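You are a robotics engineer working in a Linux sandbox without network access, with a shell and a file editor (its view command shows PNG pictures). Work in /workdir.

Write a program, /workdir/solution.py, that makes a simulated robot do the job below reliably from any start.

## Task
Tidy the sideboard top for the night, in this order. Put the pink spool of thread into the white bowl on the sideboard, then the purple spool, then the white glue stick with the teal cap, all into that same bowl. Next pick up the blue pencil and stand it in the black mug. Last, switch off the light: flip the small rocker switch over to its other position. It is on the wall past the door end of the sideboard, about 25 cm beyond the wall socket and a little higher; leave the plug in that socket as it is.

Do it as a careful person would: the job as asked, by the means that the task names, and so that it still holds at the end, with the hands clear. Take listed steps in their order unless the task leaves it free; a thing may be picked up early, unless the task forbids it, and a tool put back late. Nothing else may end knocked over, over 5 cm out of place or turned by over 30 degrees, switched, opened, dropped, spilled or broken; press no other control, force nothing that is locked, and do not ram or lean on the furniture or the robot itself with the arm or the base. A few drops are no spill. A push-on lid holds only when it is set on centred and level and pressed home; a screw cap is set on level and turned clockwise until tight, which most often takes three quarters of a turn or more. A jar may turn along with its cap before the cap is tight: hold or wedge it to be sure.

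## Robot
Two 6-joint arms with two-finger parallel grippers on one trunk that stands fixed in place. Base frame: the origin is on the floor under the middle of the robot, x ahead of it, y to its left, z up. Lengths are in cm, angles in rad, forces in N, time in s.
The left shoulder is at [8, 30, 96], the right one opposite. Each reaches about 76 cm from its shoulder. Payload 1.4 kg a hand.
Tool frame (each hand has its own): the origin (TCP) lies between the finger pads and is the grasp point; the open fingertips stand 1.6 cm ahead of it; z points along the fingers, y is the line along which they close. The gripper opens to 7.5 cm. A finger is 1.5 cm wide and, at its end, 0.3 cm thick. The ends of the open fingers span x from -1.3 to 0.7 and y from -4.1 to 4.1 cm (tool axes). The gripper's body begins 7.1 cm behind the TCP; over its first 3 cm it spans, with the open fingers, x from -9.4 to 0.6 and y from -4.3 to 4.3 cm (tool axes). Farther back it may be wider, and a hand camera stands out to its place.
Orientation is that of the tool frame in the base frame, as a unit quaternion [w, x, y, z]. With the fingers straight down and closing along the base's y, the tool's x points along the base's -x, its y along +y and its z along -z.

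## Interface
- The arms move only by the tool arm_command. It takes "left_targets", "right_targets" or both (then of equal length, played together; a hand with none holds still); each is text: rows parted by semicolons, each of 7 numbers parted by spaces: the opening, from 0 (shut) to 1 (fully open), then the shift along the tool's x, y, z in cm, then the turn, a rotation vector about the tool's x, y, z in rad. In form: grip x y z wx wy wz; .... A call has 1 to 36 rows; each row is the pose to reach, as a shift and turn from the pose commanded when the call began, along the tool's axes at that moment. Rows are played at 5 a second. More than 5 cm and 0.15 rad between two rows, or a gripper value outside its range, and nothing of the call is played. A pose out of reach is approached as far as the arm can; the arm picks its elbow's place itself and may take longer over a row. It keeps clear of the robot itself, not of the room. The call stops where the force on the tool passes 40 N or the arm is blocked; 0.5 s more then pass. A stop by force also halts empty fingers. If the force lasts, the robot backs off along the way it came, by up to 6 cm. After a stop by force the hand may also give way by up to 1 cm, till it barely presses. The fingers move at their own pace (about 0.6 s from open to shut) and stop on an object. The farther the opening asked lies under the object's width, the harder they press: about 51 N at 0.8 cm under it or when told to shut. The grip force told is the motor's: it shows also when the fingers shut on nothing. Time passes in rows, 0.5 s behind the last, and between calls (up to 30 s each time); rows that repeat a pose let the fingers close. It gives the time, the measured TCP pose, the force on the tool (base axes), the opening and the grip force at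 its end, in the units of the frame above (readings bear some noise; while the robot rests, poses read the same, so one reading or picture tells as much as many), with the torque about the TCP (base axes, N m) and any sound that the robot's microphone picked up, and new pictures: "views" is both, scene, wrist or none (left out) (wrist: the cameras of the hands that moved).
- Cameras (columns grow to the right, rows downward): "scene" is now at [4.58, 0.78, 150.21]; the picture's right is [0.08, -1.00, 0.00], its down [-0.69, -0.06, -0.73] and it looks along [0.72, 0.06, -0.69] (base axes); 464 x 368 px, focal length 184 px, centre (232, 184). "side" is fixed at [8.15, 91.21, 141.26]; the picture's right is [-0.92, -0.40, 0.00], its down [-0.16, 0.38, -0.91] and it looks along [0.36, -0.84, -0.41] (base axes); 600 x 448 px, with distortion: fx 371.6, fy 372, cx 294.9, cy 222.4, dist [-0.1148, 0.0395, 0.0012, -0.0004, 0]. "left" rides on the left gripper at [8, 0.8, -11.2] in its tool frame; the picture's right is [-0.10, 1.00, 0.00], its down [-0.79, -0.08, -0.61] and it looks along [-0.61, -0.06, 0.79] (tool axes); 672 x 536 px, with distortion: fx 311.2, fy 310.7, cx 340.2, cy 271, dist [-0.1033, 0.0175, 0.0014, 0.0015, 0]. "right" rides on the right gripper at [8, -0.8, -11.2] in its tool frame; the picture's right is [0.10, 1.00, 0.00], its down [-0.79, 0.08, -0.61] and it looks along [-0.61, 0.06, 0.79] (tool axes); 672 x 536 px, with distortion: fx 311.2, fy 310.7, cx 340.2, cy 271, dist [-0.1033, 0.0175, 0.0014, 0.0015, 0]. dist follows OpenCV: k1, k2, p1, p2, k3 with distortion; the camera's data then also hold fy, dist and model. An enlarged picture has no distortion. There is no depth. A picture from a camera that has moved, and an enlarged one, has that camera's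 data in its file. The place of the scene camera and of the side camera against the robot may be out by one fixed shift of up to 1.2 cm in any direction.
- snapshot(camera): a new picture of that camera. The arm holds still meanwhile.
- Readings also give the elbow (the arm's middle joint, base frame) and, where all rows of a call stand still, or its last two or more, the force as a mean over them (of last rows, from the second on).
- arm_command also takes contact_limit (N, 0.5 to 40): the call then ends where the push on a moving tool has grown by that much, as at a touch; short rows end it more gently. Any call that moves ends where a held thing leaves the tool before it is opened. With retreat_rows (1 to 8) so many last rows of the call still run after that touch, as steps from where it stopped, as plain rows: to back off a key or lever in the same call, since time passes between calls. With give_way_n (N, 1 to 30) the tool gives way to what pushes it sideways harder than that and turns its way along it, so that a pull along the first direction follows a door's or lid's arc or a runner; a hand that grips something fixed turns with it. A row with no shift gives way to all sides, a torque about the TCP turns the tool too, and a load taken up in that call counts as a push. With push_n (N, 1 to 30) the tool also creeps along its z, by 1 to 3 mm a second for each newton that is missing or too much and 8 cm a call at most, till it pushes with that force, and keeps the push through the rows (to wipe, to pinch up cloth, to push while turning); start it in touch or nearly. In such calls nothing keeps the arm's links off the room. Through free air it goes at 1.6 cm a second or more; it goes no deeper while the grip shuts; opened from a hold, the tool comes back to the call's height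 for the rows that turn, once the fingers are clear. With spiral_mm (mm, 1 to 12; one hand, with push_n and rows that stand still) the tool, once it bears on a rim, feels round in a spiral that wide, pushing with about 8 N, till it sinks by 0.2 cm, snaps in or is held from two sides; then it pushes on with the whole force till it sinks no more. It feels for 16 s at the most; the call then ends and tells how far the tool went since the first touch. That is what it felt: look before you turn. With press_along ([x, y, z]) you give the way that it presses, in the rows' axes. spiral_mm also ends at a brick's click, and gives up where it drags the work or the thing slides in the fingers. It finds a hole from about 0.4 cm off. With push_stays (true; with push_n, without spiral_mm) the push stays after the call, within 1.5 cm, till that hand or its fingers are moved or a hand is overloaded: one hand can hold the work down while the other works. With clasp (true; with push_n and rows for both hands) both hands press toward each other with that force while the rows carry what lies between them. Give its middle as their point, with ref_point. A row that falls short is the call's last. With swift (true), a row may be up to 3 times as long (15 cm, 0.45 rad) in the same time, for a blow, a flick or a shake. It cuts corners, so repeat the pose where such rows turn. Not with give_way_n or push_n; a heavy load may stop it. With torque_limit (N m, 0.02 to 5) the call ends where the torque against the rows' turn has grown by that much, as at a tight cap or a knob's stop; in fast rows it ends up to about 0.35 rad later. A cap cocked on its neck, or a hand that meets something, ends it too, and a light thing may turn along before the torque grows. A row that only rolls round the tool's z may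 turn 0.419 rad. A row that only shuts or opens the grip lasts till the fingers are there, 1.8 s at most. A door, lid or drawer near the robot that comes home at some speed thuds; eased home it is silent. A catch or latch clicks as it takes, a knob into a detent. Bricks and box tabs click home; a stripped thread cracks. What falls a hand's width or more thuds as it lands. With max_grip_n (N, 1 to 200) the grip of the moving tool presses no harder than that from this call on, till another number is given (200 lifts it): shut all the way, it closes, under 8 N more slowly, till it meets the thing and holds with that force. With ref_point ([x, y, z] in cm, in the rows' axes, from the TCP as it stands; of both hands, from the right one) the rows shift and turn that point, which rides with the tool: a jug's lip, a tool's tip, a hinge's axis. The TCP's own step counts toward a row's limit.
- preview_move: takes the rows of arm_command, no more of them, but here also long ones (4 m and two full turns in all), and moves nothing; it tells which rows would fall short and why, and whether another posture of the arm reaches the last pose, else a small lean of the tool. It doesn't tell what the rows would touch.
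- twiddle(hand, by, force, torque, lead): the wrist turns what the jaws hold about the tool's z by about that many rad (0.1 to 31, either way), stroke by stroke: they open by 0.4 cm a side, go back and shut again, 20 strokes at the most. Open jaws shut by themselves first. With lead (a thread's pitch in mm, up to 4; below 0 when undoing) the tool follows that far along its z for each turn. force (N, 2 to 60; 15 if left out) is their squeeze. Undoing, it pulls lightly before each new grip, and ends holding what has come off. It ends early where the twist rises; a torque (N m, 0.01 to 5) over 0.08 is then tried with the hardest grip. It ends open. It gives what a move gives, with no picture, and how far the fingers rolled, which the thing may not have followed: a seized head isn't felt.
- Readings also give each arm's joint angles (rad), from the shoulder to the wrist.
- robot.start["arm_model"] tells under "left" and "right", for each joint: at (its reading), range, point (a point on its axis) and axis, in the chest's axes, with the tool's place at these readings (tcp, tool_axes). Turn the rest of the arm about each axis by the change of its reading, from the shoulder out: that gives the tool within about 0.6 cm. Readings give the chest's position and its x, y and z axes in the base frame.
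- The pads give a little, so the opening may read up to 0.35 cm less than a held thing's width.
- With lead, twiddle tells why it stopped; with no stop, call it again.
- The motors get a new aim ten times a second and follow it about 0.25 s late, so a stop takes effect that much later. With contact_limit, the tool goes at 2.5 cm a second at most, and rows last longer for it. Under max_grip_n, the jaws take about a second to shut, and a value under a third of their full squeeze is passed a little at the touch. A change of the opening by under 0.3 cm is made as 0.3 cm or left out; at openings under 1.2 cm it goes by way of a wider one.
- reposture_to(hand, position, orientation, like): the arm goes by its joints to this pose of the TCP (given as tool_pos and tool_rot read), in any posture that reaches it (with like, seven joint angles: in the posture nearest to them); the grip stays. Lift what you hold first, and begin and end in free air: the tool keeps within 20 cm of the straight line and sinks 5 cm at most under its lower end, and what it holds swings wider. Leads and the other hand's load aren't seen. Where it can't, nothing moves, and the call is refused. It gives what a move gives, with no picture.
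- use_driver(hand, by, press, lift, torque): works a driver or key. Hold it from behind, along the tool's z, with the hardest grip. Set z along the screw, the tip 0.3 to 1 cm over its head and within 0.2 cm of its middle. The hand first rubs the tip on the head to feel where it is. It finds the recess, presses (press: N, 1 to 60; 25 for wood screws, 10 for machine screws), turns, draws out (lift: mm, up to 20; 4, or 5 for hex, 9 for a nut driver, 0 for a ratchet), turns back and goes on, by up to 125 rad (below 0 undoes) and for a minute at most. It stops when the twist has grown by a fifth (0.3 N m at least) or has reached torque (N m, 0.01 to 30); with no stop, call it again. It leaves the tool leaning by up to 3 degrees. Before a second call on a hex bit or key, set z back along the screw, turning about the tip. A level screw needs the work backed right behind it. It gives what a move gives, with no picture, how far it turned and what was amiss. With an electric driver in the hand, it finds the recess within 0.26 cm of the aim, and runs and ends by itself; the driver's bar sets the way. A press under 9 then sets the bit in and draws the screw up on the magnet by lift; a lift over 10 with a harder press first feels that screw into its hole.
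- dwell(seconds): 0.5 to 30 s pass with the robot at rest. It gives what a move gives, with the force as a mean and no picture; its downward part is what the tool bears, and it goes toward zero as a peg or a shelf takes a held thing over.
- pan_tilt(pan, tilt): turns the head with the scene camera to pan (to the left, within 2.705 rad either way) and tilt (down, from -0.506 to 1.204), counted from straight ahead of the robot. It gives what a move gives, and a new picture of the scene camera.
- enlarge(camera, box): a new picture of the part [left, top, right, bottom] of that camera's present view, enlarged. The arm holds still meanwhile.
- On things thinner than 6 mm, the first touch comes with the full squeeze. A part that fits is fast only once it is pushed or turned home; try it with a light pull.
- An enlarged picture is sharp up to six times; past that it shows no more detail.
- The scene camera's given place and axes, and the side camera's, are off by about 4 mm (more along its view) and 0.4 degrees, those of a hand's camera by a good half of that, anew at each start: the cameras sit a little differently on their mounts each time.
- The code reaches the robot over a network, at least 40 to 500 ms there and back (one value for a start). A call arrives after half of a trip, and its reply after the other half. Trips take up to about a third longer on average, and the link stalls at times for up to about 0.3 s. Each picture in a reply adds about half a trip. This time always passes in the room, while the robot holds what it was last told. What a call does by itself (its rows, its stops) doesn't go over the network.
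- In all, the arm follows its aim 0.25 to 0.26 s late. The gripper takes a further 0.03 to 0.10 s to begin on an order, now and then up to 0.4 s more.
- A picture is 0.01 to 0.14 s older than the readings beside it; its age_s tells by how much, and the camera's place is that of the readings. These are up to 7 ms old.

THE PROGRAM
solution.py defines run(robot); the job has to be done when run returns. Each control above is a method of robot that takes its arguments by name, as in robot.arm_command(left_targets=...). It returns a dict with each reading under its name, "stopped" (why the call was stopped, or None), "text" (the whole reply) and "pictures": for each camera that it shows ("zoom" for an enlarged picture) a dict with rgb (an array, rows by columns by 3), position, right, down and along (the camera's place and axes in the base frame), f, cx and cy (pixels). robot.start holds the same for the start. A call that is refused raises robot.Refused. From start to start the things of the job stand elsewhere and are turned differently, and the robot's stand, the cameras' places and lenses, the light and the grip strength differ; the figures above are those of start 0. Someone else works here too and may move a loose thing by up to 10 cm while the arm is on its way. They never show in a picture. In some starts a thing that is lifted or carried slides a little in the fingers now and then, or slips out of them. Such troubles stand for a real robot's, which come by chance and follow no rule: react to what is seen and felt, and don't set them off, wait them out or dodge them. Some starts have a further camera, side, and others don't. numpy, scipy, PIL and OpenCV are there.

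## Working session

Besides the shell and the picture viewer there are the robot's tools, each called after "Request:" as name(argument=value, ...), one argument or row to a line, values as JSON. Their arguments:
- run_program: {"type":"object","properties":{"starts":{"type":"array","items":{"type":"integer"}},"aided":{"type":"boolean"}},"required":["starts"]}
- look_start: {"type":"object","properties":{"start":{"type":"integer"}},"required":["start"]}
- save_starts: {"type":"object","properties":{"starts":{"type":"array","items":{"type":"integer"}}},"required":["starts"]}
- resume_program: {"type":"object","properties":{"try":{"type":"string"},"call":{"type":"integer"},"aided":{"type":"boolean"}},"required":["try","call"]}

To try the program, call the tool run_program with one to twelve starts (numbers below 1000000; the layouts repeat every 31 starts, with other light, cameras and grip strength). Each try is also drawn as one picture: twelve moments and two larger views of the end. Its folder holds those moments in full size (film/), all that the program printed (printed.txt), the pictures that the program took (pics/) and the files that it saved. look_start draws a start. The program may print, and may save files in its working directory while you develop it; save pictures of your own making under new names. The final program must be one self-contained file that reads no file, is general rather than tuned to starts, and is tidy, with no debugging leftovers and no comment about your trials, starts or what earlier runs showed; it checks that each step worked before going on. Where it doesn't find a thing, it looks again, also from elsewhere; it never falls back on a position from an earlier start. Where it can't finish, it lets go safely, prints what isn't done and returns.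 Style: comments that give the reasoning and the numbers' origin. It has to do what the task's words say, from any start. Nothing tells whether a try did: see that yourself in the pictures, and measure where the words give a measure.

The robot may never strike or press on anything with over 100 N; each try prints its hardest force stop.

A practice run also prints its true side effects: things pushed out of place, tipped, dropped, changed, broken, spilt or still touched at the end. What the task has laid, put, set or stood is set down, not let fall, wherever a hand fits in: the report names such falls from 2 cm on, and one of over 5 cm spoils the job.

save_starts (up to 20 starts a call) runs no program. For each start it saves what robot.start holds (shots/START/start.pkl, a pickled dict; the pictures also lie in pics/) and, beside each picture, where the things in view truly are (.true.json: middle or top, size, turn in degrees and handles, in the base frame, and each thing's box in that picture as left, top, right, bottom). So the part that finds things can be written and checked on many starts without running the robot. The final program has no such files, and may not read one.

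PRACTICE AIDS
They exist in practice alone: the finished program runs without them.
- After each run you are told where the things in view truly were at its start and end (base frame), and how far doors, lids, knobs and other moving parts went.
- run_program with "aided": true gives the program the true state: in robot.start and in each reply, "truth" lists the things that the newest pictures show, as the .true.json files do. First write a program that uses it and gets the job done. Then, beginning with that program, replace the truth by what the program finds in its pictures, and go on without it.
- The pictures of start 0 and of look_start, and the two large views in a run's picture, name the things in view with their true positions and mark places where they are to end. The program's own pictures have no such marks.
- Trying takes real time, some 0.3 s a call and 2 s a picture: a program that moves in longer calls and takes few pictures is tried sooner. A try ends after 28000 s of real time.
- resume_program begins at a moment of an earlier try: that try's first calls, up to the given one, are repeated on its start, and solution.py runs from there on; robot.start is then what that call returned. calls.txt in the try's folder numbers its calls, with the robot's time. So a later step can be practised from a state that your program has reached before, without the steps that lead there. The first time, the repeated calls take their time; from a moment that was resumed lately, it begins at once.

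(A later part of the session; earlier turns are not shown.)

```bash
cd /workdir; ls; ls dev; wc -l dev/p1_sight.py dev/p2_job.py; cat dev/p1_sight.py
```

```text
dev
dev_v1
layouts.png
left.png
m.png
mont.py
pics
right.png
runs
shots
solution.py
start0
tab.py
tr.sh
__pycache__
build.py
kin.py
lg.py
looks.pkl
p1_sight.py
p2_job.py
shim.py
shim_hooks.py
sol.py
t1.py
t2.py
t3.py
t4.py
t5.py
t6.py
t7.py
t8.py
t9.py
vis.py
  569 dev/p1_sight.py
  852 dev/p2_job.py
 1421 total
"""Tidy the sideboard: spools and glue stick into the bowl, pencil into the mug, light off.

The head camera surveys the top before every step and checks it afterwards. It is good to
about 1.5 cm, so the last centimetres are steered by the hand's own camera. The hand is truly
turned by several degrees against its readings; the room's straight edges tell by how much.
Lengths are in cm and angles in rad, in the base frame, unless a comment says otherwise.
"""
from dataclasses import dataclass, replace
from itertools import product

import cv2
import numpy as np
from scipy.spatial.transform import Rotation

UP = np.array([0.0, 0.0, 1.0])
TOP = 80.0  # the sideboard's height


@dataclass(frozen=True)
class Shape:
    """A round thing's measured size, and the colour by which it is told."""
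    radius: float
    length: float
    hue: tuple = ()  # degrees, from and to, after white balance
    saturations: tuple = ()  # the least that counts as that colour; each of them is tried
    parts: tuple = ()  # (radius, from, to) along the axis from the middle; the coloured one first


PINK, PURPLE, GLUE = "pink spool", "purple spool", "glue stick"
PENCIL, BOWL, MUG = "pencil", "bowl", "mug"
FOR_THE_BOWL = (PINK, PURPLE, GLUE)
SPOOL_PARTS = ((1.24, -1.65, 1.65), (1.4, 1.7, 2.15), (1.4, -2.15, -1.7))
SHAPES = {
    PINK: Shape(1.4, 4.3, (315, 353), (0.22,), SPOOL_PARTS),
    PURPLE: Shape(1.4, 4.3, (246, 300), (0.25,), SPOOL_PARTS),
    # The iron has the cap's hue, but a saturation under 0.38 where the cap has 0.45 and more.
    GLUE: Shape(1.25, 9.7, (160, 205), (0.3, 0.37, 0.43), ((1.2, 1.05, 4.75), (1.2, -4.85, 1.05))),
    PENCIL: Shape(0.4, 17.2, (208, 240), (0.22,)),
    BOWL: Shape(7.05, 6.1),
    MUG: Shape(3.85, 9.5),
}
IRON_BODY, IRON_HANDLE = 8.5, 15.7  # heights; the handle lies 3.5 cm within the body's outline
BOWL_PROFILE = np.array([(0, 0.45), (4.2, 0.55), (6.0, 3.3), (6.9, 6.1)])  # inside: radius, height
MUG_FLOOR = 0.5  # height of the mug's inner floor
MUG_INSIDE = 3.5  # its inner radius
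MUG_HANDLE = 7.7  # how far the handle stands out from the mug's axis
PENCIL_PAINT = 13.5  # length of the blue part, which ends 1.6 cm short of the point
PLATE = 8.4  # side of the switch's square plate
ROCKER = (4.3, 5.5)  # the rocker's width and height
ROCKER_PROUD = 0.9  # how far its middle stands out from the plate


@dataclass(frozen=True)
class Thing:
    """Where a thing is. The axis points to a glue stick's cap and to a pencil's point."""
    centre: np.ndarray
    axis: np.ndarray
    score: float = 1.0  # how well the picture matched, 0 to 1

    def shifted(self, shift):
        return replace(self, centre=self.centre + shift)

    @property
    def upright(self):
        return abs(self.axis[2]) > 0.9


class Setback(Exception):
    """A step went wrong in a way that a fresh look and a new attempt may mend."""


# ---------------------------------------------------------------- geometry

def norm(vectors):
    return np.linalg.norm(vectors, axis=-1)


def unit(vectors):
    return vectors / np.maximum(norm(vectors), 1e-9)[..., None]


def flat(vectors):
    return vectors * np.array([1.0, 1.0, 0.0])


def heading(angle):
    return np.stack([np.cos(angle), np.sin(angle), np.zeros_like(angle)], -1)


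def bearing(vectors):
    return np.arctan2(vectors[..., 1], vectors[..., 0])


def turn(rotation_vector):
    return Rotation.from_rotvec(rotation_vector).as_matrix()


def turn_vector(matrix):
    return Rotation.from_matrix(matrix).as_rotvec()


def grid(*values):
    """All combinations of the values, one array for each argument."""
    return [column.ravel() for column in np.meshgrid(*values, indexing="ij")]


def hand_axes(yaw, tilt):
    """Tool axes that close level, the fingers swung from straight down by tilt towards yaw."""
    angles = np.stack(np.broadcast_arrays(yaw, -tilt), -1)
    return Rotation.from_euler("ZY", angles).as_matrix() @ np.diag([-1.0, 1.0, -1.0])


HAND_CAMERA = np.array([8.0, 0.0, -11.2])  # in tool axes


def hand_spheres(opening):
    """The hand as spheres (x, y, z, radius) in tool axes: left finger, right finger, the rest."""
    finger = []
    for back in np.arange(0.15, 8.5, 0.8):
        # A finger is a wedge: flat on the camera's side, widening at 42 degrees on the other,
        # and thickening from 0.3 cm at the tip to 2.6 cm at the root.
        radius = min(0.15 + 0.16 * back, 1.3)
        far = -9.7 if back > 7 else -0.8 - 0.9 * back
        for x in np.linspace(0.7 - radius, far + radius, 2 + int(back / 1.6)):
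            finger.append((x, opening / 2 + radius, 1.6 - back, radius))
    finger = np.array(finger)
    body = [(x, y, -8.6, 1.5) for x in (-7.9, -5.6, -3.2, -0.9) for y in (-2.8, 0, 2.8)]
    body += [(0.0, y, -7.2, 0.9) for y in (-3.4, -1.7, 0, 1.7, 3.4)]
    wrist = [(-4.4, 0, -12.5, 3.2), (-4.4, 0, -17.5, 5.0), (-4.4, 0, -23.0, 6.5)]
    camera = [(x, 0, -12.6, 0.9) for x in (0, 2, 4, 6)] + [(8.6, 0, -12.4, 2.4)]
    return finger, finger * [1, -1, 1, 1], np.array(body + wrist + camera)


def thing_spheres(name, thing):
    """A cylinder as spheres: small ones round the edges of its ends, large ones along it."""
    shape, half = SHAPES[name], SHAPES[name].length / 2
    across = unit(np.cross(thing.axis, [0.3, 0.9, 0.1]))
    ring = turn(np.outer(np.arange(8) * np.pi / 4, thing.axis)) @ across * shape.radius
    spheres = [(*(thing.centre + end * thing.axis + offset), 0.0)
               for end in (-half, half) for offset in ring]
    for along in np.linspace(-1, 1, int(shape.length)) * (half - shape.radius):
        spheres.append((*(thing.centre + along * thing.axis), shape.radius))
    return np.array(spheres)


# ---------------------------------------------------------------- pictures

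class View:
    """A picture without lens distortion, and the camera that took it."""

    def __init__(self, picture):
        self.rgb = picture["rgb"]
        self.position = np.array(picture["position"], float)
        axes = np.column_stack([picture["right"], picture["down"], picture["along"]])
        self.axes = Rotation.from_matrix(axes).as_matrix()
        self.raw_size = np.array(self.rgb.shape[1::-1])
        self.lens = np.array([[picture["f"], 0, picture["cx"] - 0.5],
                              [0, picture.get("fy", picture["f"]), picture["cy"] - 0.5],
                              [0, 0, 1.0]])
        self.raw_lens = self.lens.copy()
        self.distortion = np.array(picture.get("dist", np.zeros(5)), float)
        self.blind = np.zeros(self.rgb.shape[:2], np.uint8)  # where the room isn't seen
        if self.distortion.any():
            margin = self.raw_size // 16  # straightened, the picture is that much larger
            self.lens[:2, 2] += margin
            maps = cv2.initUndistortRectifyMap(self.raw_lens, self.distortion, None, self.lens,
                                               tuple(self.raw_size + 2 * margin), cv2.CV_32FC1)
            self.rgb = cv2.remap(self.rgb, *maps, cv2.INTER_LINEAR, None, cv2.BORDER_REPLICATE)
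            self.blind = cv2.remap(self.blind, *maps, cv2.INTER_NEAREST, None,
                                   cv2.BORDER_CONSTANT, 1)
        self.hsv = self._balanced_hsv()

    def _balanced_hsv(self):
        """Top and walls are white, so the brightest unclipped pixels show the colour cast."""
        pixels = self.rgb[::4, ::4].reshape(-1, 3).astype(float)
        pale = pixels[(pixels.max(1) < 250) & (pixels.min(1) > 0.65 * pixels.max(1))]
        white = np.ones(3) * 255
        if len(pale) > 50:
            white = np.median(pale[pale.sum(1) >= np.percentile(pale.sum(1), 60)], 0)
        smooth = cv2.GaussianBlur(self.rgb.astype(np.float32), (0, 0), 0.7)
        return cv2.cvtColor((smooth / np.maximum(white, 1)).astype(np.float32), cv2.COLOR_RGB2HSV)

    def coloured(self, shape, saturation):
        """Pixels of a thing's colour, out to where half of that colour is left."""
        hue, share, value = cv2.split(self.hsv)
        chroma = share * value * ((hue > shape.hue[0]) & (hue < shape.hue[1]))
        core = chroma * ((share > saturation) & (chroma > 0.08))  # near black, hue is only noise
        # Blur mixes chroma in proportion, so half of the chroma nearby marks the true edge.
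        near = cv2.dilate(core, np.ones((3, 3))) > 0
        return near & (chroma > 0.5 * cv2.dilate(core, np.ones((5, 5))))

    def project(self, points):
        seen = (points - self.position) @ self.axes @ self.lens.T
        return seen[..., :2] / np.maximum(seen[..., 2:], 0.1)

    def rays(self, pixels):
        pixels = np.concatenate([pixels, np.ones_like(pixels[..., :1])], -1)
        return unit(pixels @ np.linalg.inv(self.lens).T @ self.axes.T)

    def at_height(self, pixels, height):
        """Where the pixels' rays meet a level plane; far away if they never do."""
        rays = self.rays(pixels)
        reach = (height - self.position[2]) / np.where(rays[..., 2] == 0, 1e-9, rays[..., 2])
        return self.position + rays * np.where(reach > 0, reach, 1e4)[..., None]

    def sample(self, image, points, outside):
        pixels = np.clip(self.project(points), -9, 9999).astype(np.float32)[None]
        return cv2.remap(image, pixels, None, cv2.INTER_NEAREST, None, cv2.BORDER_CONSTANT,
                         outside)[0]

    def box_round(self, centre, half):
        """The box, in the camera's own pixels, that holds a block with these half sizes."""
        corners = centre + np.array(list(product((-1, 1), repeat=3))) * half
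        local = (corners - self.position) @ self.axes
        local[:, 2] = np.maximum(local[:, 2], 1)
        pixels = cv2.projectPoints(local, np.zeros(3), np.zeros(3), self.raw_lens,
                                   self.distortion)[0][:, 0]
        low = np.clip(pixels.min(0), 0, self.raw_size - 24)
        high = np.clip(pixels.max(0), low + 24, self.raw_size)
        return [int(value) for value in (*low, *high)]

    def mask_out(self, spheres):
        """Mark the outline of these spheres (base frame) as blind."""
        depth = (spheres[:, :3] - self.position) @ self.axes[:, 2]
        spheres, depth = spheres[depth > 2], depth[depth > 2]
        if len(spheres):
            size = (spheres[:, 3] + 0.25) * self.lens[0, 0] / depth  # 0.25: the mount's play
            ring = heading(np.arange(8) * np.pi / 4)[:, :2]
            points = self.project(spheres[:, :3])[:, None] + size[:, None, None] * ring
            hull = cv2.convexHull(points.reshape(-1, 2).astype(np.int32))
            cv2.fillConvexPoly(self.blind, hull, 1)

    def flattened(self, origin, first, second, half, cell):
        """The picture and its blind parts as they lie on a plane, and each cell's place."""
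        count = np.ceil(np.array(half) / cell).astype(int)
        corner = origin - cell * (count[0] * first + count[1] * second)
        plane = np.column_stack([cell * first, cell * second, corner - self.position])
        to_picture = self.axes.T @ plane
        size, flags = tuple(2 * count + 1), cv2.INTER_LINEAR | cv2.WARP_INVERSE_MAP
        image = cv2.warpPerspective(self.rgb.astype(np.float32), self.lens @ to_picture, size,
                                    flags=flags, borderMode=cv2.BORDER_REPLICATE)
        blind = cv2.warpPerspective(self.blind.astype(np.float32), self.lens @ to_picture, size,
                                    flags=flags, borderValue=1) > 0
        cells = np.dstack([*np.meshgrid(*map(np.arange, size)), np.ones(size[::-1])])
        return image, blind | (cells @ to_picture[2] < 1), self.position + cells @ plane.T


def align_with_room(view, room, guesses, doubt):
    """The turn of the camera that makes the picture's edges run along the room's three axes.

    An edge runs along an axis when the plane through it and the camera holds that axis. The
    best of the guessed rotation vectors is refined; doubt (rad) holds it near to no turn
    about any axis on which the edges say little.
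    """
    grey = (255 * (cv2.cvtColor(view.rgb, cv2.COLOR_RGB2GRAY) / 255) ** 0.6).astype(np.uint8)
    found = cv2.createLineSegmentDetector(quant=1.0).detect(grey)[0]
    if found is None:
        return np.eye(3)
    ends = found.reshape(-1, 2, 2).astype(float)
    length = norm(ends[:, 1] - ends[:, 0])
    column, row = np.clip(ends.mean(1), 0, np.array(grey.shape[::-1]) - 1).astype(int).T
    keep = (length > 22) & (cv2.dilate(view.blind, np.ones((9, 9)))[row, column] == 0)
    rays, length = view.rays(ends[keep]), length[keep]
    if len(length) < 8:
        return np.eye(3)
    normals = unit(np.cross(rays[:, 0], rays[:, 1]))
    # An edge's ends are good to 0.3 px; the coarse search also allows for its 1 degree steps.
    miss = np.abs(room.T @ turn(guesses) @ normals.T).min(1)
    votes = (length * np.exp(-0.5 * (miss / np.hypot(0.6 / length, 0.008)) ** 2)).sum(1)
    correction = turn(guesses[np.argmax(votes * np.exp(-0.02 * (norm(guesses) / doubt) ** 2))])
    noise = np.hypot(0.3 / length, 0.002)
    for cutoff in (3.0,) * 5 + (1.5,) * 7:
        turned = normals @ correction.T
        axis = room.T[np.abs(turned @ room).argmin(1)]
        miss, slope = (turned * axis).sum(1), np.cross(turned, axis)
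        weighted = slope.T / (noise * (1 + (miss / noise / cutoff) ** 2)) ** 2
        step = np.linalg.solve(weighted @ slope + np.eye(3) / doubt ** 2,
                               weighted @ miss + turn_vector(correction) / doubt ** 2)
        correction = turn(-step) @ correction
    return correction


# ---------------------------------------------------------------- finding things

def ray_entry(origin, rays, thing, part):
    """How far along each ray it enters one cylindrical part of a thing; inf if it doesn't."""
    radius, start, end = part
    offset = origin - thing.centre
    height, climb = offset @ thing.axis, rays @ thing.axis + 1e-9
    offset, across = offset - height * thing.axis, rays - np.outer(climb, thing.axis)
    a, b = (across ** 2).sum(1) + 1e-12, across @ offset
    root = np.sqrt(np.maximum(b * b - a * (offset @ offset - radius ** 2), 0))
    lids = (start - height) / climb, (end - height) / climb
    entry = np.maximum((-b - root) / a, np.minimum(*lids))
    return np.where(entry < np.minimum((-b + root) / a, np.maximum(*lids)), entry, np.inf)


class Patch:
    """One blob of a thing's colour, against which poses of that thing are tried."""

    def __init__(self, view, shape, blob):
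        self.view, self.shape = view, shape
        left, top, width, height = cv2.boundingRect(blob)
        side = 1.1 * max(width, height)  # leaves room for a part that is hidden
        steps = np.linspace(-side, side, int(np.clip(2 * side, 50, 150)))
        pixels = np.column_stack(grid(left + width / 2 + steps, top + height / 2 + steps))
        lookup = pixels.astype(np.float32)[None]
        self.seen = cv2.remap(blob.astype(np.float32), lookup, None, cv2.INTER_LINEAR)[0] > 0.5
        blind = cv2.remap(view.blind, lookup, None, cv2.INTER_NEAREST, None,
                          cv2.BORDER_CONSTANT, 1)[0]
        self.open = self.seen | (blind == 0)
        self.pixels, self.rays = pixels, view.rays(pixels)

    def drawn(self, thing):
        """Which of the samples would show the coloured part."""
        entries = [ray_entry(self.view.position, self.rays, thing, p) for p in self.shape.parts]
        return (entries[0] < np.min(entries[1:], 0)) & self.open

    def fit(self, axis, height, by_size=False):
        """Slide the thing, its middle at this height, until its picture lies on the blob.

        With by_size it also moves along the line of sight until the two are equally large. So
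        it does when the camera looks nearly level, where the height says little about distance.
        """
        view, middle = self.view, self.pixels[self.seen].mean(0)
        to_colour = np.mean(self.shape.parts[0][1:]) * axis
        colour = view.at_height(middle, height + to_colour[2])
        if view.rays(middle)[2] > -0.35:
            by_size, colour = True, view.position + 15 * view.rays(middle)
        for _ in range(8 if by_size else 2):
            drawn = self.drawn(Thing(colour - to_colour, axis))
            if not drawn.any():
                break
            wanted = view.project(colour) + middle - self.pixels[drawn].mean(0)
            reach = norm(colour - view.position) * np.sqrt(drawn.sum() / self.seen.sum())
            colour = (view.position + reach * view.rays(wanted) if by_size
                      else view.at_height(wanted, colour[2]))
        thing = Thing(colour - to_colour, axis)
        drawn = self.drawn(thing)
        overlap = (drawn & self.seen).sum() / max((drawn | self.seen).sum(), 1)
        return replace(thing, score=overlap * (abs(thing.centre[2] - height) < 2.5))


def patches(view, name):
    """The largest blobs of a thing's colour."""
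    shape = SHAPES[name]
    for saturation in shape.saturations:
        mask = view.coloured(shape, saturation).astype(np.uint8)
        outlines = cv2.findContours(mask, cv2.RETR_EXTERNAL, cv2.CHAIN_APPROX_SIMPLE)[0]
        for outline in sorted(outlines, key=cv2.contourArea, reverse=True)[:6]:
            if cv2.contourArea(outline) >= 12:
                # A cap is convex, so its hull restores what a highlight takes out of it.
                outline = cv2.convexHull(outline) if name == GLUE else outline
                yield Patch(view, shape, cv2.drawContours(np.zeros_like(mask), [outline], 0, 1, -1))


def cap_first(view, thing):
    """A lying glue stick's cap looks alike both ways round; teal print marks its body."""
    to_cap = np.mean(SHAPES[GLUE].parts[0][1:]) * thing.axis
    ways = thing, replace(thing, centre=thing.centre + 2 * to_cap, axis=-thing.axis)
    teal = view.coloured(SHAPES[GLUE], 0.12).astype(np.uint8)
    along, across = grid(np.linspace(-4, 0.3, 30), np.linspace(-1, 1, 11))

    def marks(way):
        points = way.centre + np.outer(along, way.axis) + np.outer(across, np.cross(UP, way.axis))
        return view.sample(teal, points + 0.6 * UP, 0).sum()
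    return max(ways, key=marks)


def find_cylinder(view, name, allowed):
    """A spool or the glue stick, standing or lying on the top, at a place that is allowed."""
    shape, found = SHAPES[name], []
    for patch in patches(view, name):
        def lying(angles):
            fits = [patch.fit(heading(angle), TOP + shape.radius) for angle in angles]
            return max(fits, key=lambda thing: thing.score)

        standing = patch.fit(UP, TOP + shape.length / 2)
        if not allowed(standing.centre):
            continue
        found.append((standing.score + 0.08, standing))  # in doubt, it still stands
        if 0.2 < standing.score < 0.85:
            best = lying(np.arange(12) * np.pi / 12)
            if best.score > 0.4:
                best = lying(bearing(best.axis) + np.radians(np.arange(-9, 10, 3)))
                found.append((best.score, cap_first(view, best) if name == GLUE else best))
    best = max(found, key=lambda pair: pair[0], default=(0, None))[1]
    return best if best and best.score > 0.45 else None


def still_shows(view, name, thing):
    """Whether a thing's colour shows where it is thought to be, though partly hidden."""
    shape = SHAPES[name]
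    span = np.array([-1, 1]) * (PENCIL_PAINT / 2 - 1.5) if name == PENCIL else shape.parts[0][1:]
    points = thing.centre + np.outer(np.linspace(*span, 30), thing.axis)
    reach = int(1.4 * view.lens[0, 0] / norm(thing.centre - view.position))  # 0.7 cm each way
    colour = cv2.dilate(view.coloured(shape, min(shape.saturations)).astype(np.uint8),
                        np.ones((reach, reach)))
    shows, in_view = view.sample(colour, points, 0) > 0, view.sample(view.blind, points, 1) == 0
    # Nothing hides a lying pencil but the fingers, whereas a spool may be behind another.
    return shows.sum() > max(6, (0.85 if name == PENCIL else 0.4) * in_view.sum())


def find_within(view, name, vessel_name, vessel):
    """The pixel at which a thing's colour shows through a vessel's mouth, if it does."""
    shape, mouth = SHAPES[name], SHAPES[vessel_name]
    mask = view.coloured(shape, np.median(shape.saturations))
    pixels = np.argwhere(mask)[:, ::-1].astype(float)
    points = view.at_height(pixels, vessel.centre[2] + mouth.length / 2)
    inside = norm(flat(points - vessel.centre)) < mouth.radius - 0.4
    area = inside.sum() * (norm(vessel.centre - view.position) / view.lens[0, 0]) ** 2
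    return pixels[inside].mean(0) if area > 0.6 else None  # square cm; glints are smaller


def size_up(view, name, thing):
    """Refine a cylinder's place in all three directions from an enlarged picture."""
    fits = [patch.fit(thing.axis, thing.centre[2], by_size=True) for patch in patches(view, name)]
    # Only a whole, well matched blob tells the distance.
    return max((fit for fit in fits if fit.score > 0.88 and norm(fit.centre - thing.centre) < 4),
               key=lambda fit: fit.score, default=None)


def find_pencil(view):
    """The pencil lying on the top: the longest straight, thin run of blue."""
    shape = SHAPES[PENCIL]
    pixels = np.argwhere(view.coloured(shape, *shape.saturations))[:, ::-1].astype(float)
    points = view.at_height(pixels, TOP + shape.radius)
    points = points[norm(points - view.position) < 130]
    # One point for each 1 mm cell, so that near and far parts weigh alike.
    points = np.unique(np.round(points, 1), axis=0)
    if len(points) < 30:
        return None
    best = np.zeros(len(points), bool)
    for first, second in np.random.default_rng(0).choice(points, (200, 2)):
        if 3 < norm(second - first) < PENCIL_PAINT:
            offset, axis = points - (first + second) / 2, unit(second - first)
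            on_line = (norm(np.cross(offset, axis)) < 0.55) & (norm(offset) < 0.7 * PENCIL_PAINT)
            best = max(best, on_line, key=np.sum)
    if best.sum() < 30:
        return None
    for _ in range(2):
        middle = points[best].mean(0)
        axis = unit(flat(np.linalg.svd(points[best] - middle, full_matrices=False)[2][0]))
        along = (points - middle) @ axis
        best = (norm(np.cross(points - middle, axis)) < 0.75) & (abs(along) < 0.65 * PENCIL_PAINT)
    low, high = np.percentile(along[best], (0.5, 99.5))
    covered = len(np.unique(np.round(along[best] / 0.5))) * 0.5
    if covered < 0.5 * PENCIL_PAINT or abs(high - low - PENCIL_PAINT) > 2.5:
        return None
    middle = flat(middle + axis * (low + high) / 2) + (TOP + shape.radius) * UP
    # Bare wood follows the paint at the point, a grey ferrule at the other end.
    beyond = np.outer((high - low) / 2 + np.linspace(0.2, 0.9, 8), axis)
    warmth = np.ascontiguousarray(view.hsv[..., 1] * (abs(view.hsv[..., 0] - 30) < 25))
    if view.sample(warmth, middle - beyond, 0).sum() > view.sample(warmth, middle + beyond, 0).sum():
        axis = -axis
    centre = middle + axis * (PENCIL_PAINT / 2 + 1.6 - shape.length / 2)
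    return Thing(centre, axis, min(covered / PENCIL_PAINT, 1.0))


def match_outline(view, origin, first, second, half, outline, contrast, cell):
    """Where on a plane the picture's edges best follow an outline, and how well (0 to 1).

    The outline holds (first, second, direction of the normal) for each of its points. Edges
    count by their direction, light to dark or dark to light, and fully from contrast (a
    change of brightness by that share for each cell) on. That finds white against white.
    """
    size = int(abs(outline[:, :2]).max() / cell) + 2
    image, blind, places = view.flattened(origin, first, second, np.add(half, size * cell), cell)
    image = np.log(image + 25)
    image = cv2.GaussianBlur(image, (0, 0), 1.0) - cv2.GaussianBlur(image, (0, 0), 4.0)  # no shadows
    slope = cv2.Scharr(image, -1, 1, 0, scale=1 / 32) + 1j * cv2.Scharr(image, -1, 0, 1, scale=1 / 32)
    seen = 1 - cv2.dilate(blind.astype(np.float32), np.ones((5, 5)))
    edges = seen * (slope ** 2).mean(2) / ((abs(slope) ** 2).mean(2) + contrast ** 2)
    column, row = (np.round(outline[:, :2] / cell).astype(int) + size).T

    def along_outline(field, weights):
        template = np.zeros((2 * size + 1,) * 2, np.float32)
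        np.add.at(template, (row, column), weights / len(outline))
        return cv2.matchTemplate(field.astype(np.float32), template, cv2.TM_CCORR)
    score = (along_outline(edges.real, np.cos(2 * outline[:, 2]))
             + along_outline(edges.imag, np.sin(2 * outline[:, 2])))
    score /= np.maximum(along_outline(seen, np.ones(len(outline))), 0.6)  # hidden parts abstain
    row, column = np.unravel_index(score.argmax(), score.shape)
    return places[row + size, column + size], float(score.max())


def best_match(fits, share):
    """Edges are some cells wide, so neighbouring planes match nearly alike: take their middle."""
    places, scores = map(np.array, zip(*fits))
    best = scores.argmax()
    weights = np.maximum(scores - share * scores[best], 0) + 1e-9 * (scores == scores[best])
    # Only the unbroken run of good matches round the best one belongs to the same outline.
    runs = np.cumsum(weights == 0)
    return np.average(places, 0, weights * (runs == runs[best])), scores[best]


def find_vessel(view, name, near, half, heights=(0.0,)):
    """The bowl or the mug, by the circle of its rim, within half (x, y) of a place.

    With several heights, the rim's known size tells how far above or below the top it seems.
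    """
    shape = SHAPES[name]
    angles = np.linspace(0, 2 * np.pi, 180, endpoint=False)
    circle = np.column_stack([shape.radius * heading(angles)[:, :2], angles])
    contrast = 0.006 if name == BOWL else 0.05  # white on white; black on white
    rim, score = best_match([match_outline(view, flat(near) + (TOP + shape.length + extra) * UP,
                                           *np.eye(3)[:2], half, circle, contrast, 0.15)
                             for extra in heights], 0.94)
    # The mug's wall is black on the camera's side, and the bowl's isn't.
    facing = bearing(view.position - rim) + np.linspace(-0.8, 0.8, 9)
    wall = rim + shape.radius * heading(facing) - 3 * UP
    dark = np.median(view.sample(np.ascontiguousarray(view.hsv[..., 2]), wall, 0.35)) <= 0.35
    if score < 0.3 or (name == MUG and not dark):
        return None
    return Thing(rim - shape.length / 2 * UP, UP, score)


def find_iron(view):
    """The outline of the iron, the one tall obstacle and by far the largest teal thing.

    Its colour begins 1.6 cm above the top. Laid on that level, its picture gives the near side
    truly, and the far side too far away, which does no harm.
    """
    mask = view.coloured(SHAPES[GLUE], 0.17).astype(np.uint8)
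    mask = cv2.morphologyEx(mask, cv2.MORPH_OPEN, np.ones((3, 3)))
    outlines = cv2.findContours(mask, cv2.RETR_EXTERNAL, cv2.CHAIN_APPROX_SIMPLE)[0]
    for outline in sorted(outlines, key=cv2.contourArea, reverse=True)[:1]:
        points = view.at_height(cv2.convexHull(outline)[:, 0].astype(float), TOP + 1.6)
        if 15 < norm(np.ptp(points, axis=0)) < 50:
            return points
    return None


def find_plate(view, room, near, half, depths, contrast, cell):
    """The middle of the switch's plate on a wall ahead; its known size tells the depth."""
    along = np.linspace(-0.46, 0.46, 40) * PLATE
    square = np.array([point for side, value in product((-PLATE / 2, PLATE / 2), along)
                       for point in ((side, value, 0), (value, side, np.pi / 2))])
    sight = (near - view.position) / ((near - view.position) @ room[:, 0])
    fits = [match_outline(view, near + depth * sight, room[:, 1], UP, half, square, contrast, cell)
            for depth in depths]
    middle, score = best_match(fits, 0.93)
    return Thing(middle, room[:, 0], score) if score > 0.45 else None


def rocker_lean(view, room, plate):
    """By how much the rocker's upper half stands out farther than its lower half.

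    Seen from one side, the white rocker's far edge lies the farther out on the dark plate the
    more it stands out. Returns None unless the rocker is seen whole and from the side.
    """
    cell = 0.04
    image, _, places = view.flattened(plate.centre, room[:, 1], UP, (PLATE / 2,) * 2, cell)
    grey = cv2.GaussianBlur(image.mean(2), (0, 0), 1.0)
    sight = (plate.centre - view.position) @ room
    if abs(sight[1]) < 0.15 * sight[0]:
        return None
    grey = grey if sight[1] > 0 else grey[:, ::-1]  # now the far edge is at high columns
    middle = grey.shape[0] // 2
    shift = int(ROCKER_PROUD * sight[2] / sight[0] / cell)
    rows = middle + shift + np.arange(-int(2.0 / cell), int(2.0 / cell) + 1)
    columns = slice(middle + int(1.5 / cell), middle + int(3.4 / cell))
    drop = -np.gradient(grey, axis=1)[rows, columns]
    weights = np.maximum(drop - 0.6 * drop.max(1, keepdims=True), 0) + 1e-9
    edge = (weights * np.arange(drop.shape[1])).sum(1) / weights.sum(1)
    slope, start = np.polyfit(rows, edge, 1)
    if np.median(abs(edge - start - slope * rows)) * cell > 0.06 or drop.max(1).mean() < 2:
        return None
    return slope * ROCKER[1] * sight[0] / abs(sight[1])
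```

```bash
cd /workdir; sed -n 1,430p dev/p2_job.py
```

```text
# ---------------------------------------------------------------- the arms

FULLY_OPEN = 7.5
JOINTS = [0, 1, 3, 4, 5, 6]  # the readings list a seventh, fixed joint


class Arm:
    """One arm with its hand and camera. Its poses are the readings, set right by what it saw."""

    def __init__(self, robot, side):
        self.robot, self.side, self.reading = robot, side, robot.start
        model, chest = robot.start["arm_model"][side], np.array(robot.start["chest position"])
        self.rest = np.array(model["at"])[JOINTS]
        self.limits = np.array(model["range"])[JOINTS].T
        self.pivots = np.array(model["point"])[JOINTS] + chest
        self.spins = unit(np.array(model["axis"])[JOINTS])
        self.rest_tcp = np.array(model["tcp"]) + chest
        self.rest_axes = Rotation.from_matrix(np.array(model["tool_axes"]).T).as_matrix()
        self.twist = np.eye(3)  # from the tool's axes as read to its true axes
        self.offset = np.zeros(3)  # from the TCP as read to its place as the head would see it
        self.located = False  # whether that offset has been measured
        self.opening = FULLY_OPEN  # as last asked
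        self.held = None  # (name, Thing in tool axes)
        self.parked = False

    def read(self, key):
        return np.array(self.reading[f"{self.side}_{key}"], float)

    @property
    def position(self):
        return self.read("tool_pos") + self.offset

    @property
    def axes(self):
        w, x, y, z = self.read("tool_rot")
        return Rotation.from_quat([x, y, z, w]).as_matrix() @ self.twist

    @property
    def joints(self):
        return self.read("joint angles")[JOINTS]

    def facing(self, point):
        """The yaw in which the arm reaches out to a point."""
        return bearing(point - self.pivots[0])

    def forward(self, joints):
        """The tool's positions and axes for rows of joint angles, and the Jacobians."""
        axes, shift, pivots, spins = np.eye(3)[None], np.zeros(3), [], []
        for angles, pivot, spin in zip((joints - self.rest).T, self.pivots, self.spins):
            moved = axes @ pivot + shift
            axes = axes @ turn(np.outer(angles, spin))
            shift = moved - axes @ pivot
            pivots.append(moved + np.zeros_like(shift))
            spins.append(axes @ spin)
        positions, spins = axes @ self.rest_tcp + shift, np.array(spins)
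        slopes = np.concatenate([np.cross(spins, positions - np.array(pivots)), 20 * spins], -1)
        return positions + self.offset, axes @ self.rest_axes @ self.twist, slopes.swapaxes(0, 1)

    def solve(self, positions, axes):
        """Joint angles for rows of poses, and their distance from the limits (-1: not reached)."""
        joints = np.tile(self.rest, (len(positions), 1))
        joints[:, 0] += self.spins[0, 2] * (self.facing(positions) - self.facing(self.rest_tcp))
        for _ in range(25):
            reached, turned, slopes = self.forward(joints)
            # A turn weighs like a shift at 20 cm, about the hand's length.
            miss = np.hstack([positions - reached, 20 * turn_vector(axes @ turned.swapaxes(1, 2))])
            step = np.linalg.solve(slopes @ slopes.swapaxes(1, 2) + np.eye(6),
                                   slopes @ miss[..., None])[..., 0]
            joints = np.clip(joints + step / np.maximum(2 * abs(step).max(1, keepdims=True), 1),
                             *self.limits)
        slack = np.minimum(joints - self.limits[0], self.limits[1] - joints)
        # The arm is stretched at an elbow angle of 0.24, and weak and hard to steer near that.
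        slack[:, 2] = np.minimum(slack[:, 2], 0.4 * (joints[:, 2] - 0.1))
        return joints, np.where(norm(miss) < 0.1, slack.min(1), -1.0)

    def command(self, rows, **options):
        text = ";".join(" ".join(f"{value:.4f}" for value in (self.opening / FULLY_OPEN, *row))
                        for row in rows)
        self.reading = self.robot.arm_command(**{f"{self.side}_targets": text}, **options)
        self.parked = False

    def follow(self, positions, axes, pace, touch=None):
        """Go along a finely sampled path from the present pose, at pace cm a row at most.

        The path is laid from the measured pose, so each move takes out the sag and lag that the
        one before has left. With touch (N) it may end at a contact; returns whether it did.
        """
        turns = norm(turn_vector(axes[1:] @ axes[:-1].swapaxes(1, 2)))
        steps = np.maximum(norm(np.diff(positions, axis=0)) / pace, turns / min(0.04 * pace, 0.11))
        progress = np.concatenate([[0], np.cumsum(steps)])
        # The first and last rows are short, so that a held thing isn't jerked.
        ramp = np.arange(1, int(progress[-1]) + 4)
        strides = np.minimum(np.minimum(ramp, ramp[::-1]) / 3, 1)
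        marks = np.searchsorted(progress, np.cumsum(strides) / strides.sum() * progress[-1])
        marks = np.append(np.minimum(marks[:-1], len(positions) - 1), len(positions) - 1)
        origin, frame = self.position, self.axes @ self.twist.T
        options = {"contact_limit": touch} if touch else {}
        for chunk in np.array_split(marks, -(-len(marks) // 26)):  # under half a turn a call
            wanted = axes[chunk] @ self.twist.T
            self.command(np.hstack([(positions[chunk] - origin) @ frame,
                                    turn_vector(frame.T @ wanted)]), **options)
            origin, frame = positions[chunk[-1]], wanted[-1]
            self.check_hold()
            short = "out of reach" in self.reading["text"]
            if touch and (self.reading["stopped"] or short):
                return True
            if self.reading["stopped"] or short:
                raise Setback(f"the {self.side} arm stopped: {self.reading['stopped'] or 'too far'}")
        return False

    def go(self, position, axes=None, pace=1.5, touch=None):
        """Move in a straight line."""
        share = np.linspace(0, 1, 300)[:, None]
        swing = np.zeros(3) if axes is None else turn_vector(axes @ self.axes.T)
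        return self.follow(self.position + share * (position - self.position),
                           turn(share * swing) @ self.axes, pace, touch)

    def settle(self, position, axes, tolerance):
        """Take out what the joints' friction leaves of a move; it has a dead band of some mm."""
        for _ in range(3):
            miss = position - self.position
            if norm(miss * [1, 1, 0.6]) < tolerance:
                break
            self.go(position, axes)

    def lower(self, position, axes, short, force):
        """Go down until something is touched. Returns False if that is more than short too high.

        The joints' friction reads like a touch of up to 15 N, so one that comes too early is
        tried again with more force.
        """
        for limit in (force, force + 8, force + 16):
            self.go(position, axes, 0.5, touch=limit)
            if self.position[2] < position[2] + short:
                return True
        return False

    def set_opening(self, opening):
        self.opening = opening
        self.command(np.zeros((4, 6)))

    def holds(self, width):
        """Whether the fingers rest on something this thick; the pads give by up to 0.35 cm."""
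        return 0.5 * width < self.read("opening") < 1.15 * width + 0.3

    def check_hold(self):
        if self.held and self.read("opening") < SHAPES[self.held[0]].radius:
            name, self.held = self.held[0], None
            raise Setback(f"the {name} slipped out of the fingers")

    def outline(self):
        """What rides with the tool, as groups of spheres in tool axes."""
        groups = list(hand_spheres(max(self.opening, self.read("opening"))))
        return groups + [thing_spheres(*self.held)] if self.held else groups

    def look(self, room, doubt=0.03):
        """Take a picture, and learn from it how the hand is truly turned, up to 2 doubts off."""
        picture = self.robot.snapshot(camera=self.side)["pictures"][self.side]
        degrees = round(np.degrees(2 * doubt))
        steps = np.radians(np.arange(-degrees, degrees + 1))
        correction = align_with_room(self.own_view(picture), room,
                                     np.column_stack(grid(steps, steps, steps)), doubt)
        self.twist = self.twist @ self.axes.T @ correction @ self.axes
        return self.own_view(picture)

    def look_closer(self, view, centre, half):
        reply = self.robot.enlarge(camera=self.side, box=view.box_round(centre, half))
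        return self.own_view(reply["pictures"]["zoom"])

    def own_view(self, picture):
        """The picture with its camera turned about the TCP, and shifted, to where it truly is."""
        view, position, axes = View(picture), self.position, self.axes
        correction = axes @ self.twist @ axes.T
        view.position = position + correction @ (view.position - self.read("tool_pos"))
        view.axes = correction @ view.axes
        left, right, rest = hand_spheres(self.read("opening"))
        for spheres in (left, right, rest[rest[:, 2] > -10], *self.outline()[3:]):
            view.mask_out(np.column_stack([position + spheres[:, :3] @ axes.T, spheres[:, 3]]))
        return view


@dataclass(frozen=True)
class Plan:
    """A pose at which a hand takes or leaves a thing, and the place from which it comes in."""
    cost: float
    arm: Arm
    position: np.ndarray
    axes: np.ndarray
    entry: np.ndarray

    def following(self, before, after):
        """The same plan for a thing that has shifted and turned a little."""
        spin = turn(np.cross(before.axis, after.axis) * np.sign(before.axis @ after.axis) * UP)
        position = after.centre + spin @ (self.position - before.centre)
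        return replace(self, position=position, axes=spin @ self.axes,
                       entry=position + spin @ (self.entry - self.position))


# ---------------------------------------------------------------- what is where

WORK_MIDDLE = np.array([48.0, 15.0, TOP])  # the part of the top that the arms can reach
WORK_HALF = np.array([24.0, 40.0, 6.0])
DRIFT = 2.0  # a hand's offset changes by less than this from one posture to another


class World:
    """The things' places, as the head measures them, and the room that they leave."""

    def __init__(self):
        self.things = {}
        self.iron = None  # points of its outline
        self.wall = None  # a Thing whose axis points into the wall
        self.room = np.eye(3)  # the room's axes

    def inside(self, name, vessel):
        return (name != vessel and name in self.things and vessel in self.things
                and norm(flat(self.things[name].centre - self.things[vessel].centre))
                < SHAPES[vessel].radius)

    def update(self, name, thing):
        """Take over a thing's new place; a vessel takes along what is in it."""
        shift = thing.centre - self.things[name].centre
        for other in [other for other in self.things if self.inside(other, name)]:
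            self.things[other] = self.things[other].shifted(shift)
        self.things[name] = thing

    def register(self, arm, name, seen):
        """Reconcile what a hand's camera saw with what was known. Returns whether it had moved.

        Things rest on the top, so a difference in height is the hand's own. So is a small
        difference sideways, whereas a large one means that the thing was moved.
        """
        known, shape = self.things[name], SHAPES[name]
        height = TOP + (shape.length / 2 if seen.upright else shape.radius)
        aside = flat(known.centre - seen.centre)
        # Until the first look the errors of head and hand, 2 and 2.5 cm at worst, are unknown.
        moved = (norm(aside) > (DRIFT if arm.located else 4.5)
                 or abs(known.axis @ seen.axis) < 0.98)
        shift = (height - seen.centre[2]) * UP + (0 if moved else aside)
        arm.offset = arm.offset + shift
        self.update(name, seen.shifted(shift))
        return moved

    def from_iron(self, points):
        """How far points lie outside the iron's outline."""
        if self.iron is None:
            return np.full(points.shape[:-1], 99.0)
        sides = heading(np.arange(16) * np.pi / 8).T
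        return (points @ sides - (self.iron @ sides).max(0)).max(-1)

    def from_bowl(self, points):
        """The distance to the bowl's shell, which is 0.3 cm thick."""
        away, height = norm(flat(points - self.things[BOWL].centre)), points[..., 2] - TOP
        gaps = []
        for start, (run, rise) in zip(BOWL_PROFILE, np.diff(BOWL_PROFILE, axis=0)):
            out, up = away - start[0], height - start[1]
            share = np.clip((out * run + up * rise) / (run ** 2 + rise ** 2), 0, 1)
            gaps.append(np.hypot(out - share * run, up - share * rise))
        return np.min(gaps, 0) - 0.1

    def clearance(self, positions, axes, spheres, ignore=()):
        """For each pose, the least gap between spheres that ride with the tool and all else."""
        points = positions[:, None] + spheres[:, :3] @ axes.swapaxes(1, 2)
        height = points[..., 2] - TOP

        def beyond(side, end):
            return np.hypot(side.clip(0), end.clip(0)) + np.maximum(side, end).clip(None, 0)

        iron = self.from_iron(points)
        # Fingertips, and what they hold, have to come near the top.
        gaps = [height + 2.0 * (spheres[:, 2] > -4), beyond(iron, height - IRON_BODY),
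                beyond(iron + 3.5, height - IRON_HANDLE)]
        if self.wall:
            gaps.append((self.wall.centre - points) @ self.wall.axis - 1)
        for name, thing in self.things.items():
            if name in ignore:
                continue
            if name == BOWL:
                gaps.append(self.from_bowl(points))
                continue
            offset = points - thing.centre
            along = offset @ thing.axis
            away = np.sqrt(np.maximum(np.einsum("...i,...i", offset, offset) - along ** 2, 0))
            gap = beyond(away - SHAPES[name].radius, abs(along) - SHAPES[name].length / 2)
            # Brushing what lies in the bowl does little harm, and the mug's handle is on one
            # side only, so these count as farther off.
            gaps.append(gap + 0.7 * self.inside(name, BOWL))
            if name == MUG:
                gaps.append(beyond(away - MUG_HANDLE, height - SHAPES[MUG].length + 1) + 1)
        return (np.min(gaps, 0) - spheres[:, 3]).min(1)

    def search(self, view, name, near=None, within=99.0):
        """Look for one thing in one picture, anywhere or within a distance of a place."""
        if name in (BOWL, MUG):
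            if near is None:
                return find_vessel(view, name, WORK_MIDDLE, WORK_HALF[:2])
            return find_vessel(view, name, near, (within, within))
        home = vessel_for(name)
        pixel = find_within(view, name, home, self.things[home]) if home in self.things else None

        def allowed(place):  # the iron's dial and buttons are as teal as the glue stick's cap
            return (self.from_iron(place) > 0 and (abs(place - WORK_MIDDLE) < WORK_HALF + 8).all()
                    and (near is None or norm(flat(place - near)) < within))

        if pixel is None:
            return find_pencil(view) if name == PENCIL else find_cylinder(view, name, allowed)
        vessel = self.things[home].centre
        if name == PENCIL:
            return Thing(flat(vessel) + (TOP + MUG_FLOOR + SHAPES[name].length / 2) * UP, UP)
        # What shows of a thing in the bowl is its near side, at about the bowl's mid-height.
        place = view.at_height(pixel, vessel[2] - 0.4) + unit(flat(vessel - view.position))
        return Thing(vessel + (place - vessel) * min(1, 3.5 / norm(place - vessel)), UP)


def vessel_for(name):
    return MUG if name == PENCIL else BOWL


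# ---------------------------------------------------------------- choosing poses

HOVER = 7.0  # from this far above a grasp the camera sees the thing clear of the fingers
GRIP_HEIGHT = {PINK: 2.9, PURPLE: 2.9, GLUE: 4.8}  # when standing: at or just above the middle
PENCIL_GRIP = 3.6  # from its middle; the 12.2 cm below keep the fingers above the mug's rim
APPROACH_PLAY, RELEASE_PLAY = 2.4, 1.0  # by how much the fingers open wider than the thing


def cheapest(arm, positions, axes, entries, costs, surcharge=None, limit=np.inf):
    """The cheapest of the poses that the arm can take, if it costs less than the limit.

    A price on joints near their stops is added, and the surcharge, a function of the poses.
    Both take long to work out, so the poses go in batches, the most promising first.
    """
    order, best = np.argsort(costs), None
    for batch in np.array_split(order, max(len(order) // 100, 1)):
        batch = batch[costs[batch] < limit]
        total = costs[batch]
        if surcharge and len(batch):
            total = total + surcharge(positions[batch], axes[batch], entries[batch])
        batch, total = batch[total < limit], total[total < limit]
        if len(batch):
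            slack = arm.solve(np.vstack([positions[batch], entries[batch]]),
                              np.vstack([axes[batch]] * 2))[1].reshape(2, -1).min(0)
            total = total + np.where(slack > 0.05, 20 * (0.28 - slack).clip(0) ** 2, np.inf)
            if total.min() < limit:
                limit, index = total.min(), batch[total.argmin()]
                best = Plan(limit, arm, positions[index], axes[index], entries[index])
    return best


def crowding(world, spheres, wanted, ignore):
    """A price on coming nearer to things than wanted, on the way in; infinite for a collision."""
    def price(positions, axes, entries):
        gap = np.min([world.clearance(positions + share * (entries - positions), axes, spheres,
                                      ignore) for share in (0, 0.3, 1)], 0)
        return np.where(gap > 0.1, 2 * (wanted - gap).clip(0) ** 2, np.inf)
    return price


def plan_bowl(world, arm, name, held, limit):
    """Where in the bowl, and how, to set down what the hand holds (given in tool axes)."""
    bowl = world.things[BOWL].centre
    spots = np.vstack([np.zeros(3), 1.2 * heading(np.arange(6) * np.pi / 3),
                       2.3 * heading(np.arange(12) * np.pi / 6)])
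    swing, tilt, spot = grid(np.radians(np.arange(-80, 81, 20)), np.radians(np.arange(-10, 61, 10)),
                             range(len(spots)))
    axes, spot = hand_axes(arm.facing(bowl) + swing, tilt), spots[spot]
    body = thing_spheres(name, held)
    positions = flat(bowl + spot - axes @ held.centre)
    # Lower the thing until one of its edges meets the bowl's inside.
    edges = positions[:, None] + body[body[:, 3] == 0, :3] @ axes.swapaxes(1, 2)
    bottom = TOP + np.interp(norm(flat(edges - bowl)), *BOWL_PROFILE.T)
    positions[:, 2] = (bottom - edges[..., 2]).max(1)
    lowest = edges[..., 2].min(1) + positions[:, 2] - TOP
    entries = positions + np.outer(SHAPES[BOWL].length + 2.5 - lowest, UP)
    costs = 0.2 * swing ** 2
    if name == GLUE:
        # Standing, it could topple later. So it is laid as flat as the hand can: lying across
        # the bowl, its middle is 2.4 cm above the top.
        costs += 0.6 * ((positions + axes @ held.centre)[:, 2] - TOP - 2.4).clip(0) ** 2
    else:
        # Spools go side by side near the wall, on their end or on their side, and so leave a
        # lane for the stick.
        lean = np.arccos(abs(axes @ held.axis)[:, 2].clip(0, 1))
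        others = [thing.centre for other, thing in world.things.items()
                  if other != name and world.inside(other, BOWL)]
        beside = others[0] if others else bowl + [2.3, 0, 0]
        costs += (0.25 * norm(flat(bowl + spot - beside)) + 0.4 * (2.3 - norm(spot))
                  + 1.5 * (lowest - 0.7).clip(0) + 2 * np.minimum(lean, np.pi / 2 - lean) ** 2)
    of_hand = crowding(world, np.vstack(hand_spheres(2 * SHAPES[name].radius + RELEASE_PLAY)),
                       1.5, [name])
    of_body = crowding(world, body, 1.1, [name, BOWL])
    return cheapest(arm, positions, axes, entries, costs,
                    lambda *poses: of_hand(*poses) + of_body(*poses), limit)


def plan_mug(world, arm, name, held, limit):
    """How to stand the held pencil in the mug, leaning away from the hand and near the rim."""
    mug = world.things[MUG].centre
    down = held.axis * np.sign(held.axis @ held.centre)  # the longer end goes in
    foot = held.centre + SHAPES[name].length / 2 * down
    swing, lean = grid(np.radians(np.arange(-90, 91, 15)), np.radians([8, 14, 20, 26]))
    yaw = arm.facing(mug) + swing
    axes = hand_axes(yaw, np.pi / 2 - np.arctan2(down[2], down[0]) - lean)
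    # The foot enters at the mug's middle. At the end the shaft is 1 cm short of the rim.
    aside = MUG_INSIDE - SHAPES[name].radius - 1 - (SHAPES[MUG].length - MUG_FLOOR) * np.tan(lean)
    positions = flat(mug) + heading(yaw) * aside[:, None] + (TOP + MUG_FLOOR) * UP - axes @ foot
    entries = flat(mug) + (TOP + SHAPES[MUG].length + 2.5) * UP - axes @ foot
    costs = 0.4 * swing ** 2 + 10 * (lean - np.radians(14)) ** 2
    return cheapest(arm, positions, axes, entries, costs,
                    crowding(world, np.vstack(hand_spheres(3.0)), 2.2, [name]), limit)


def plan_leaving(world, arm, name, held, limit=np.inf):
    return (plan_mug if name == PENCIL else plan_bowl)(world, arm, name, held, limit)


def plan_sight(world, arm, vessel, yaw):
    """A pose, near this yaw, from which the hand's camera has a vessel's whole rim in view."""
    rim = world.things[vessel].centre + SHAPES[vessel].length / 2 * UP
    swing, tilt, height = grid(np.radians(np.arange(-60, 61, 20)),
                               np.radians(np.arange(10, 51, 10)), np.arange(14, 23, 2.0))
    axes = hand_axes(yaw + swing, tilt)
    # Clear of the fingers, the camera sees from 3 degrees behind their direction to 33 ahead.
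    cameras = rim + height[:, None] * (UP - np.tan(tilt + 0.25)[:, None] * heading(yaw + swing))
    positions = cameras - axes @ HAND_CAMERA
    costs = 0.5 * swing ** 2 + 2 * (tilt - 0.55) ** 2 + 0.05 * height
    ignore = [arm.held[0]] if arm.held else []
    return cheapest(arm, positions, axes, positions, costs,
```

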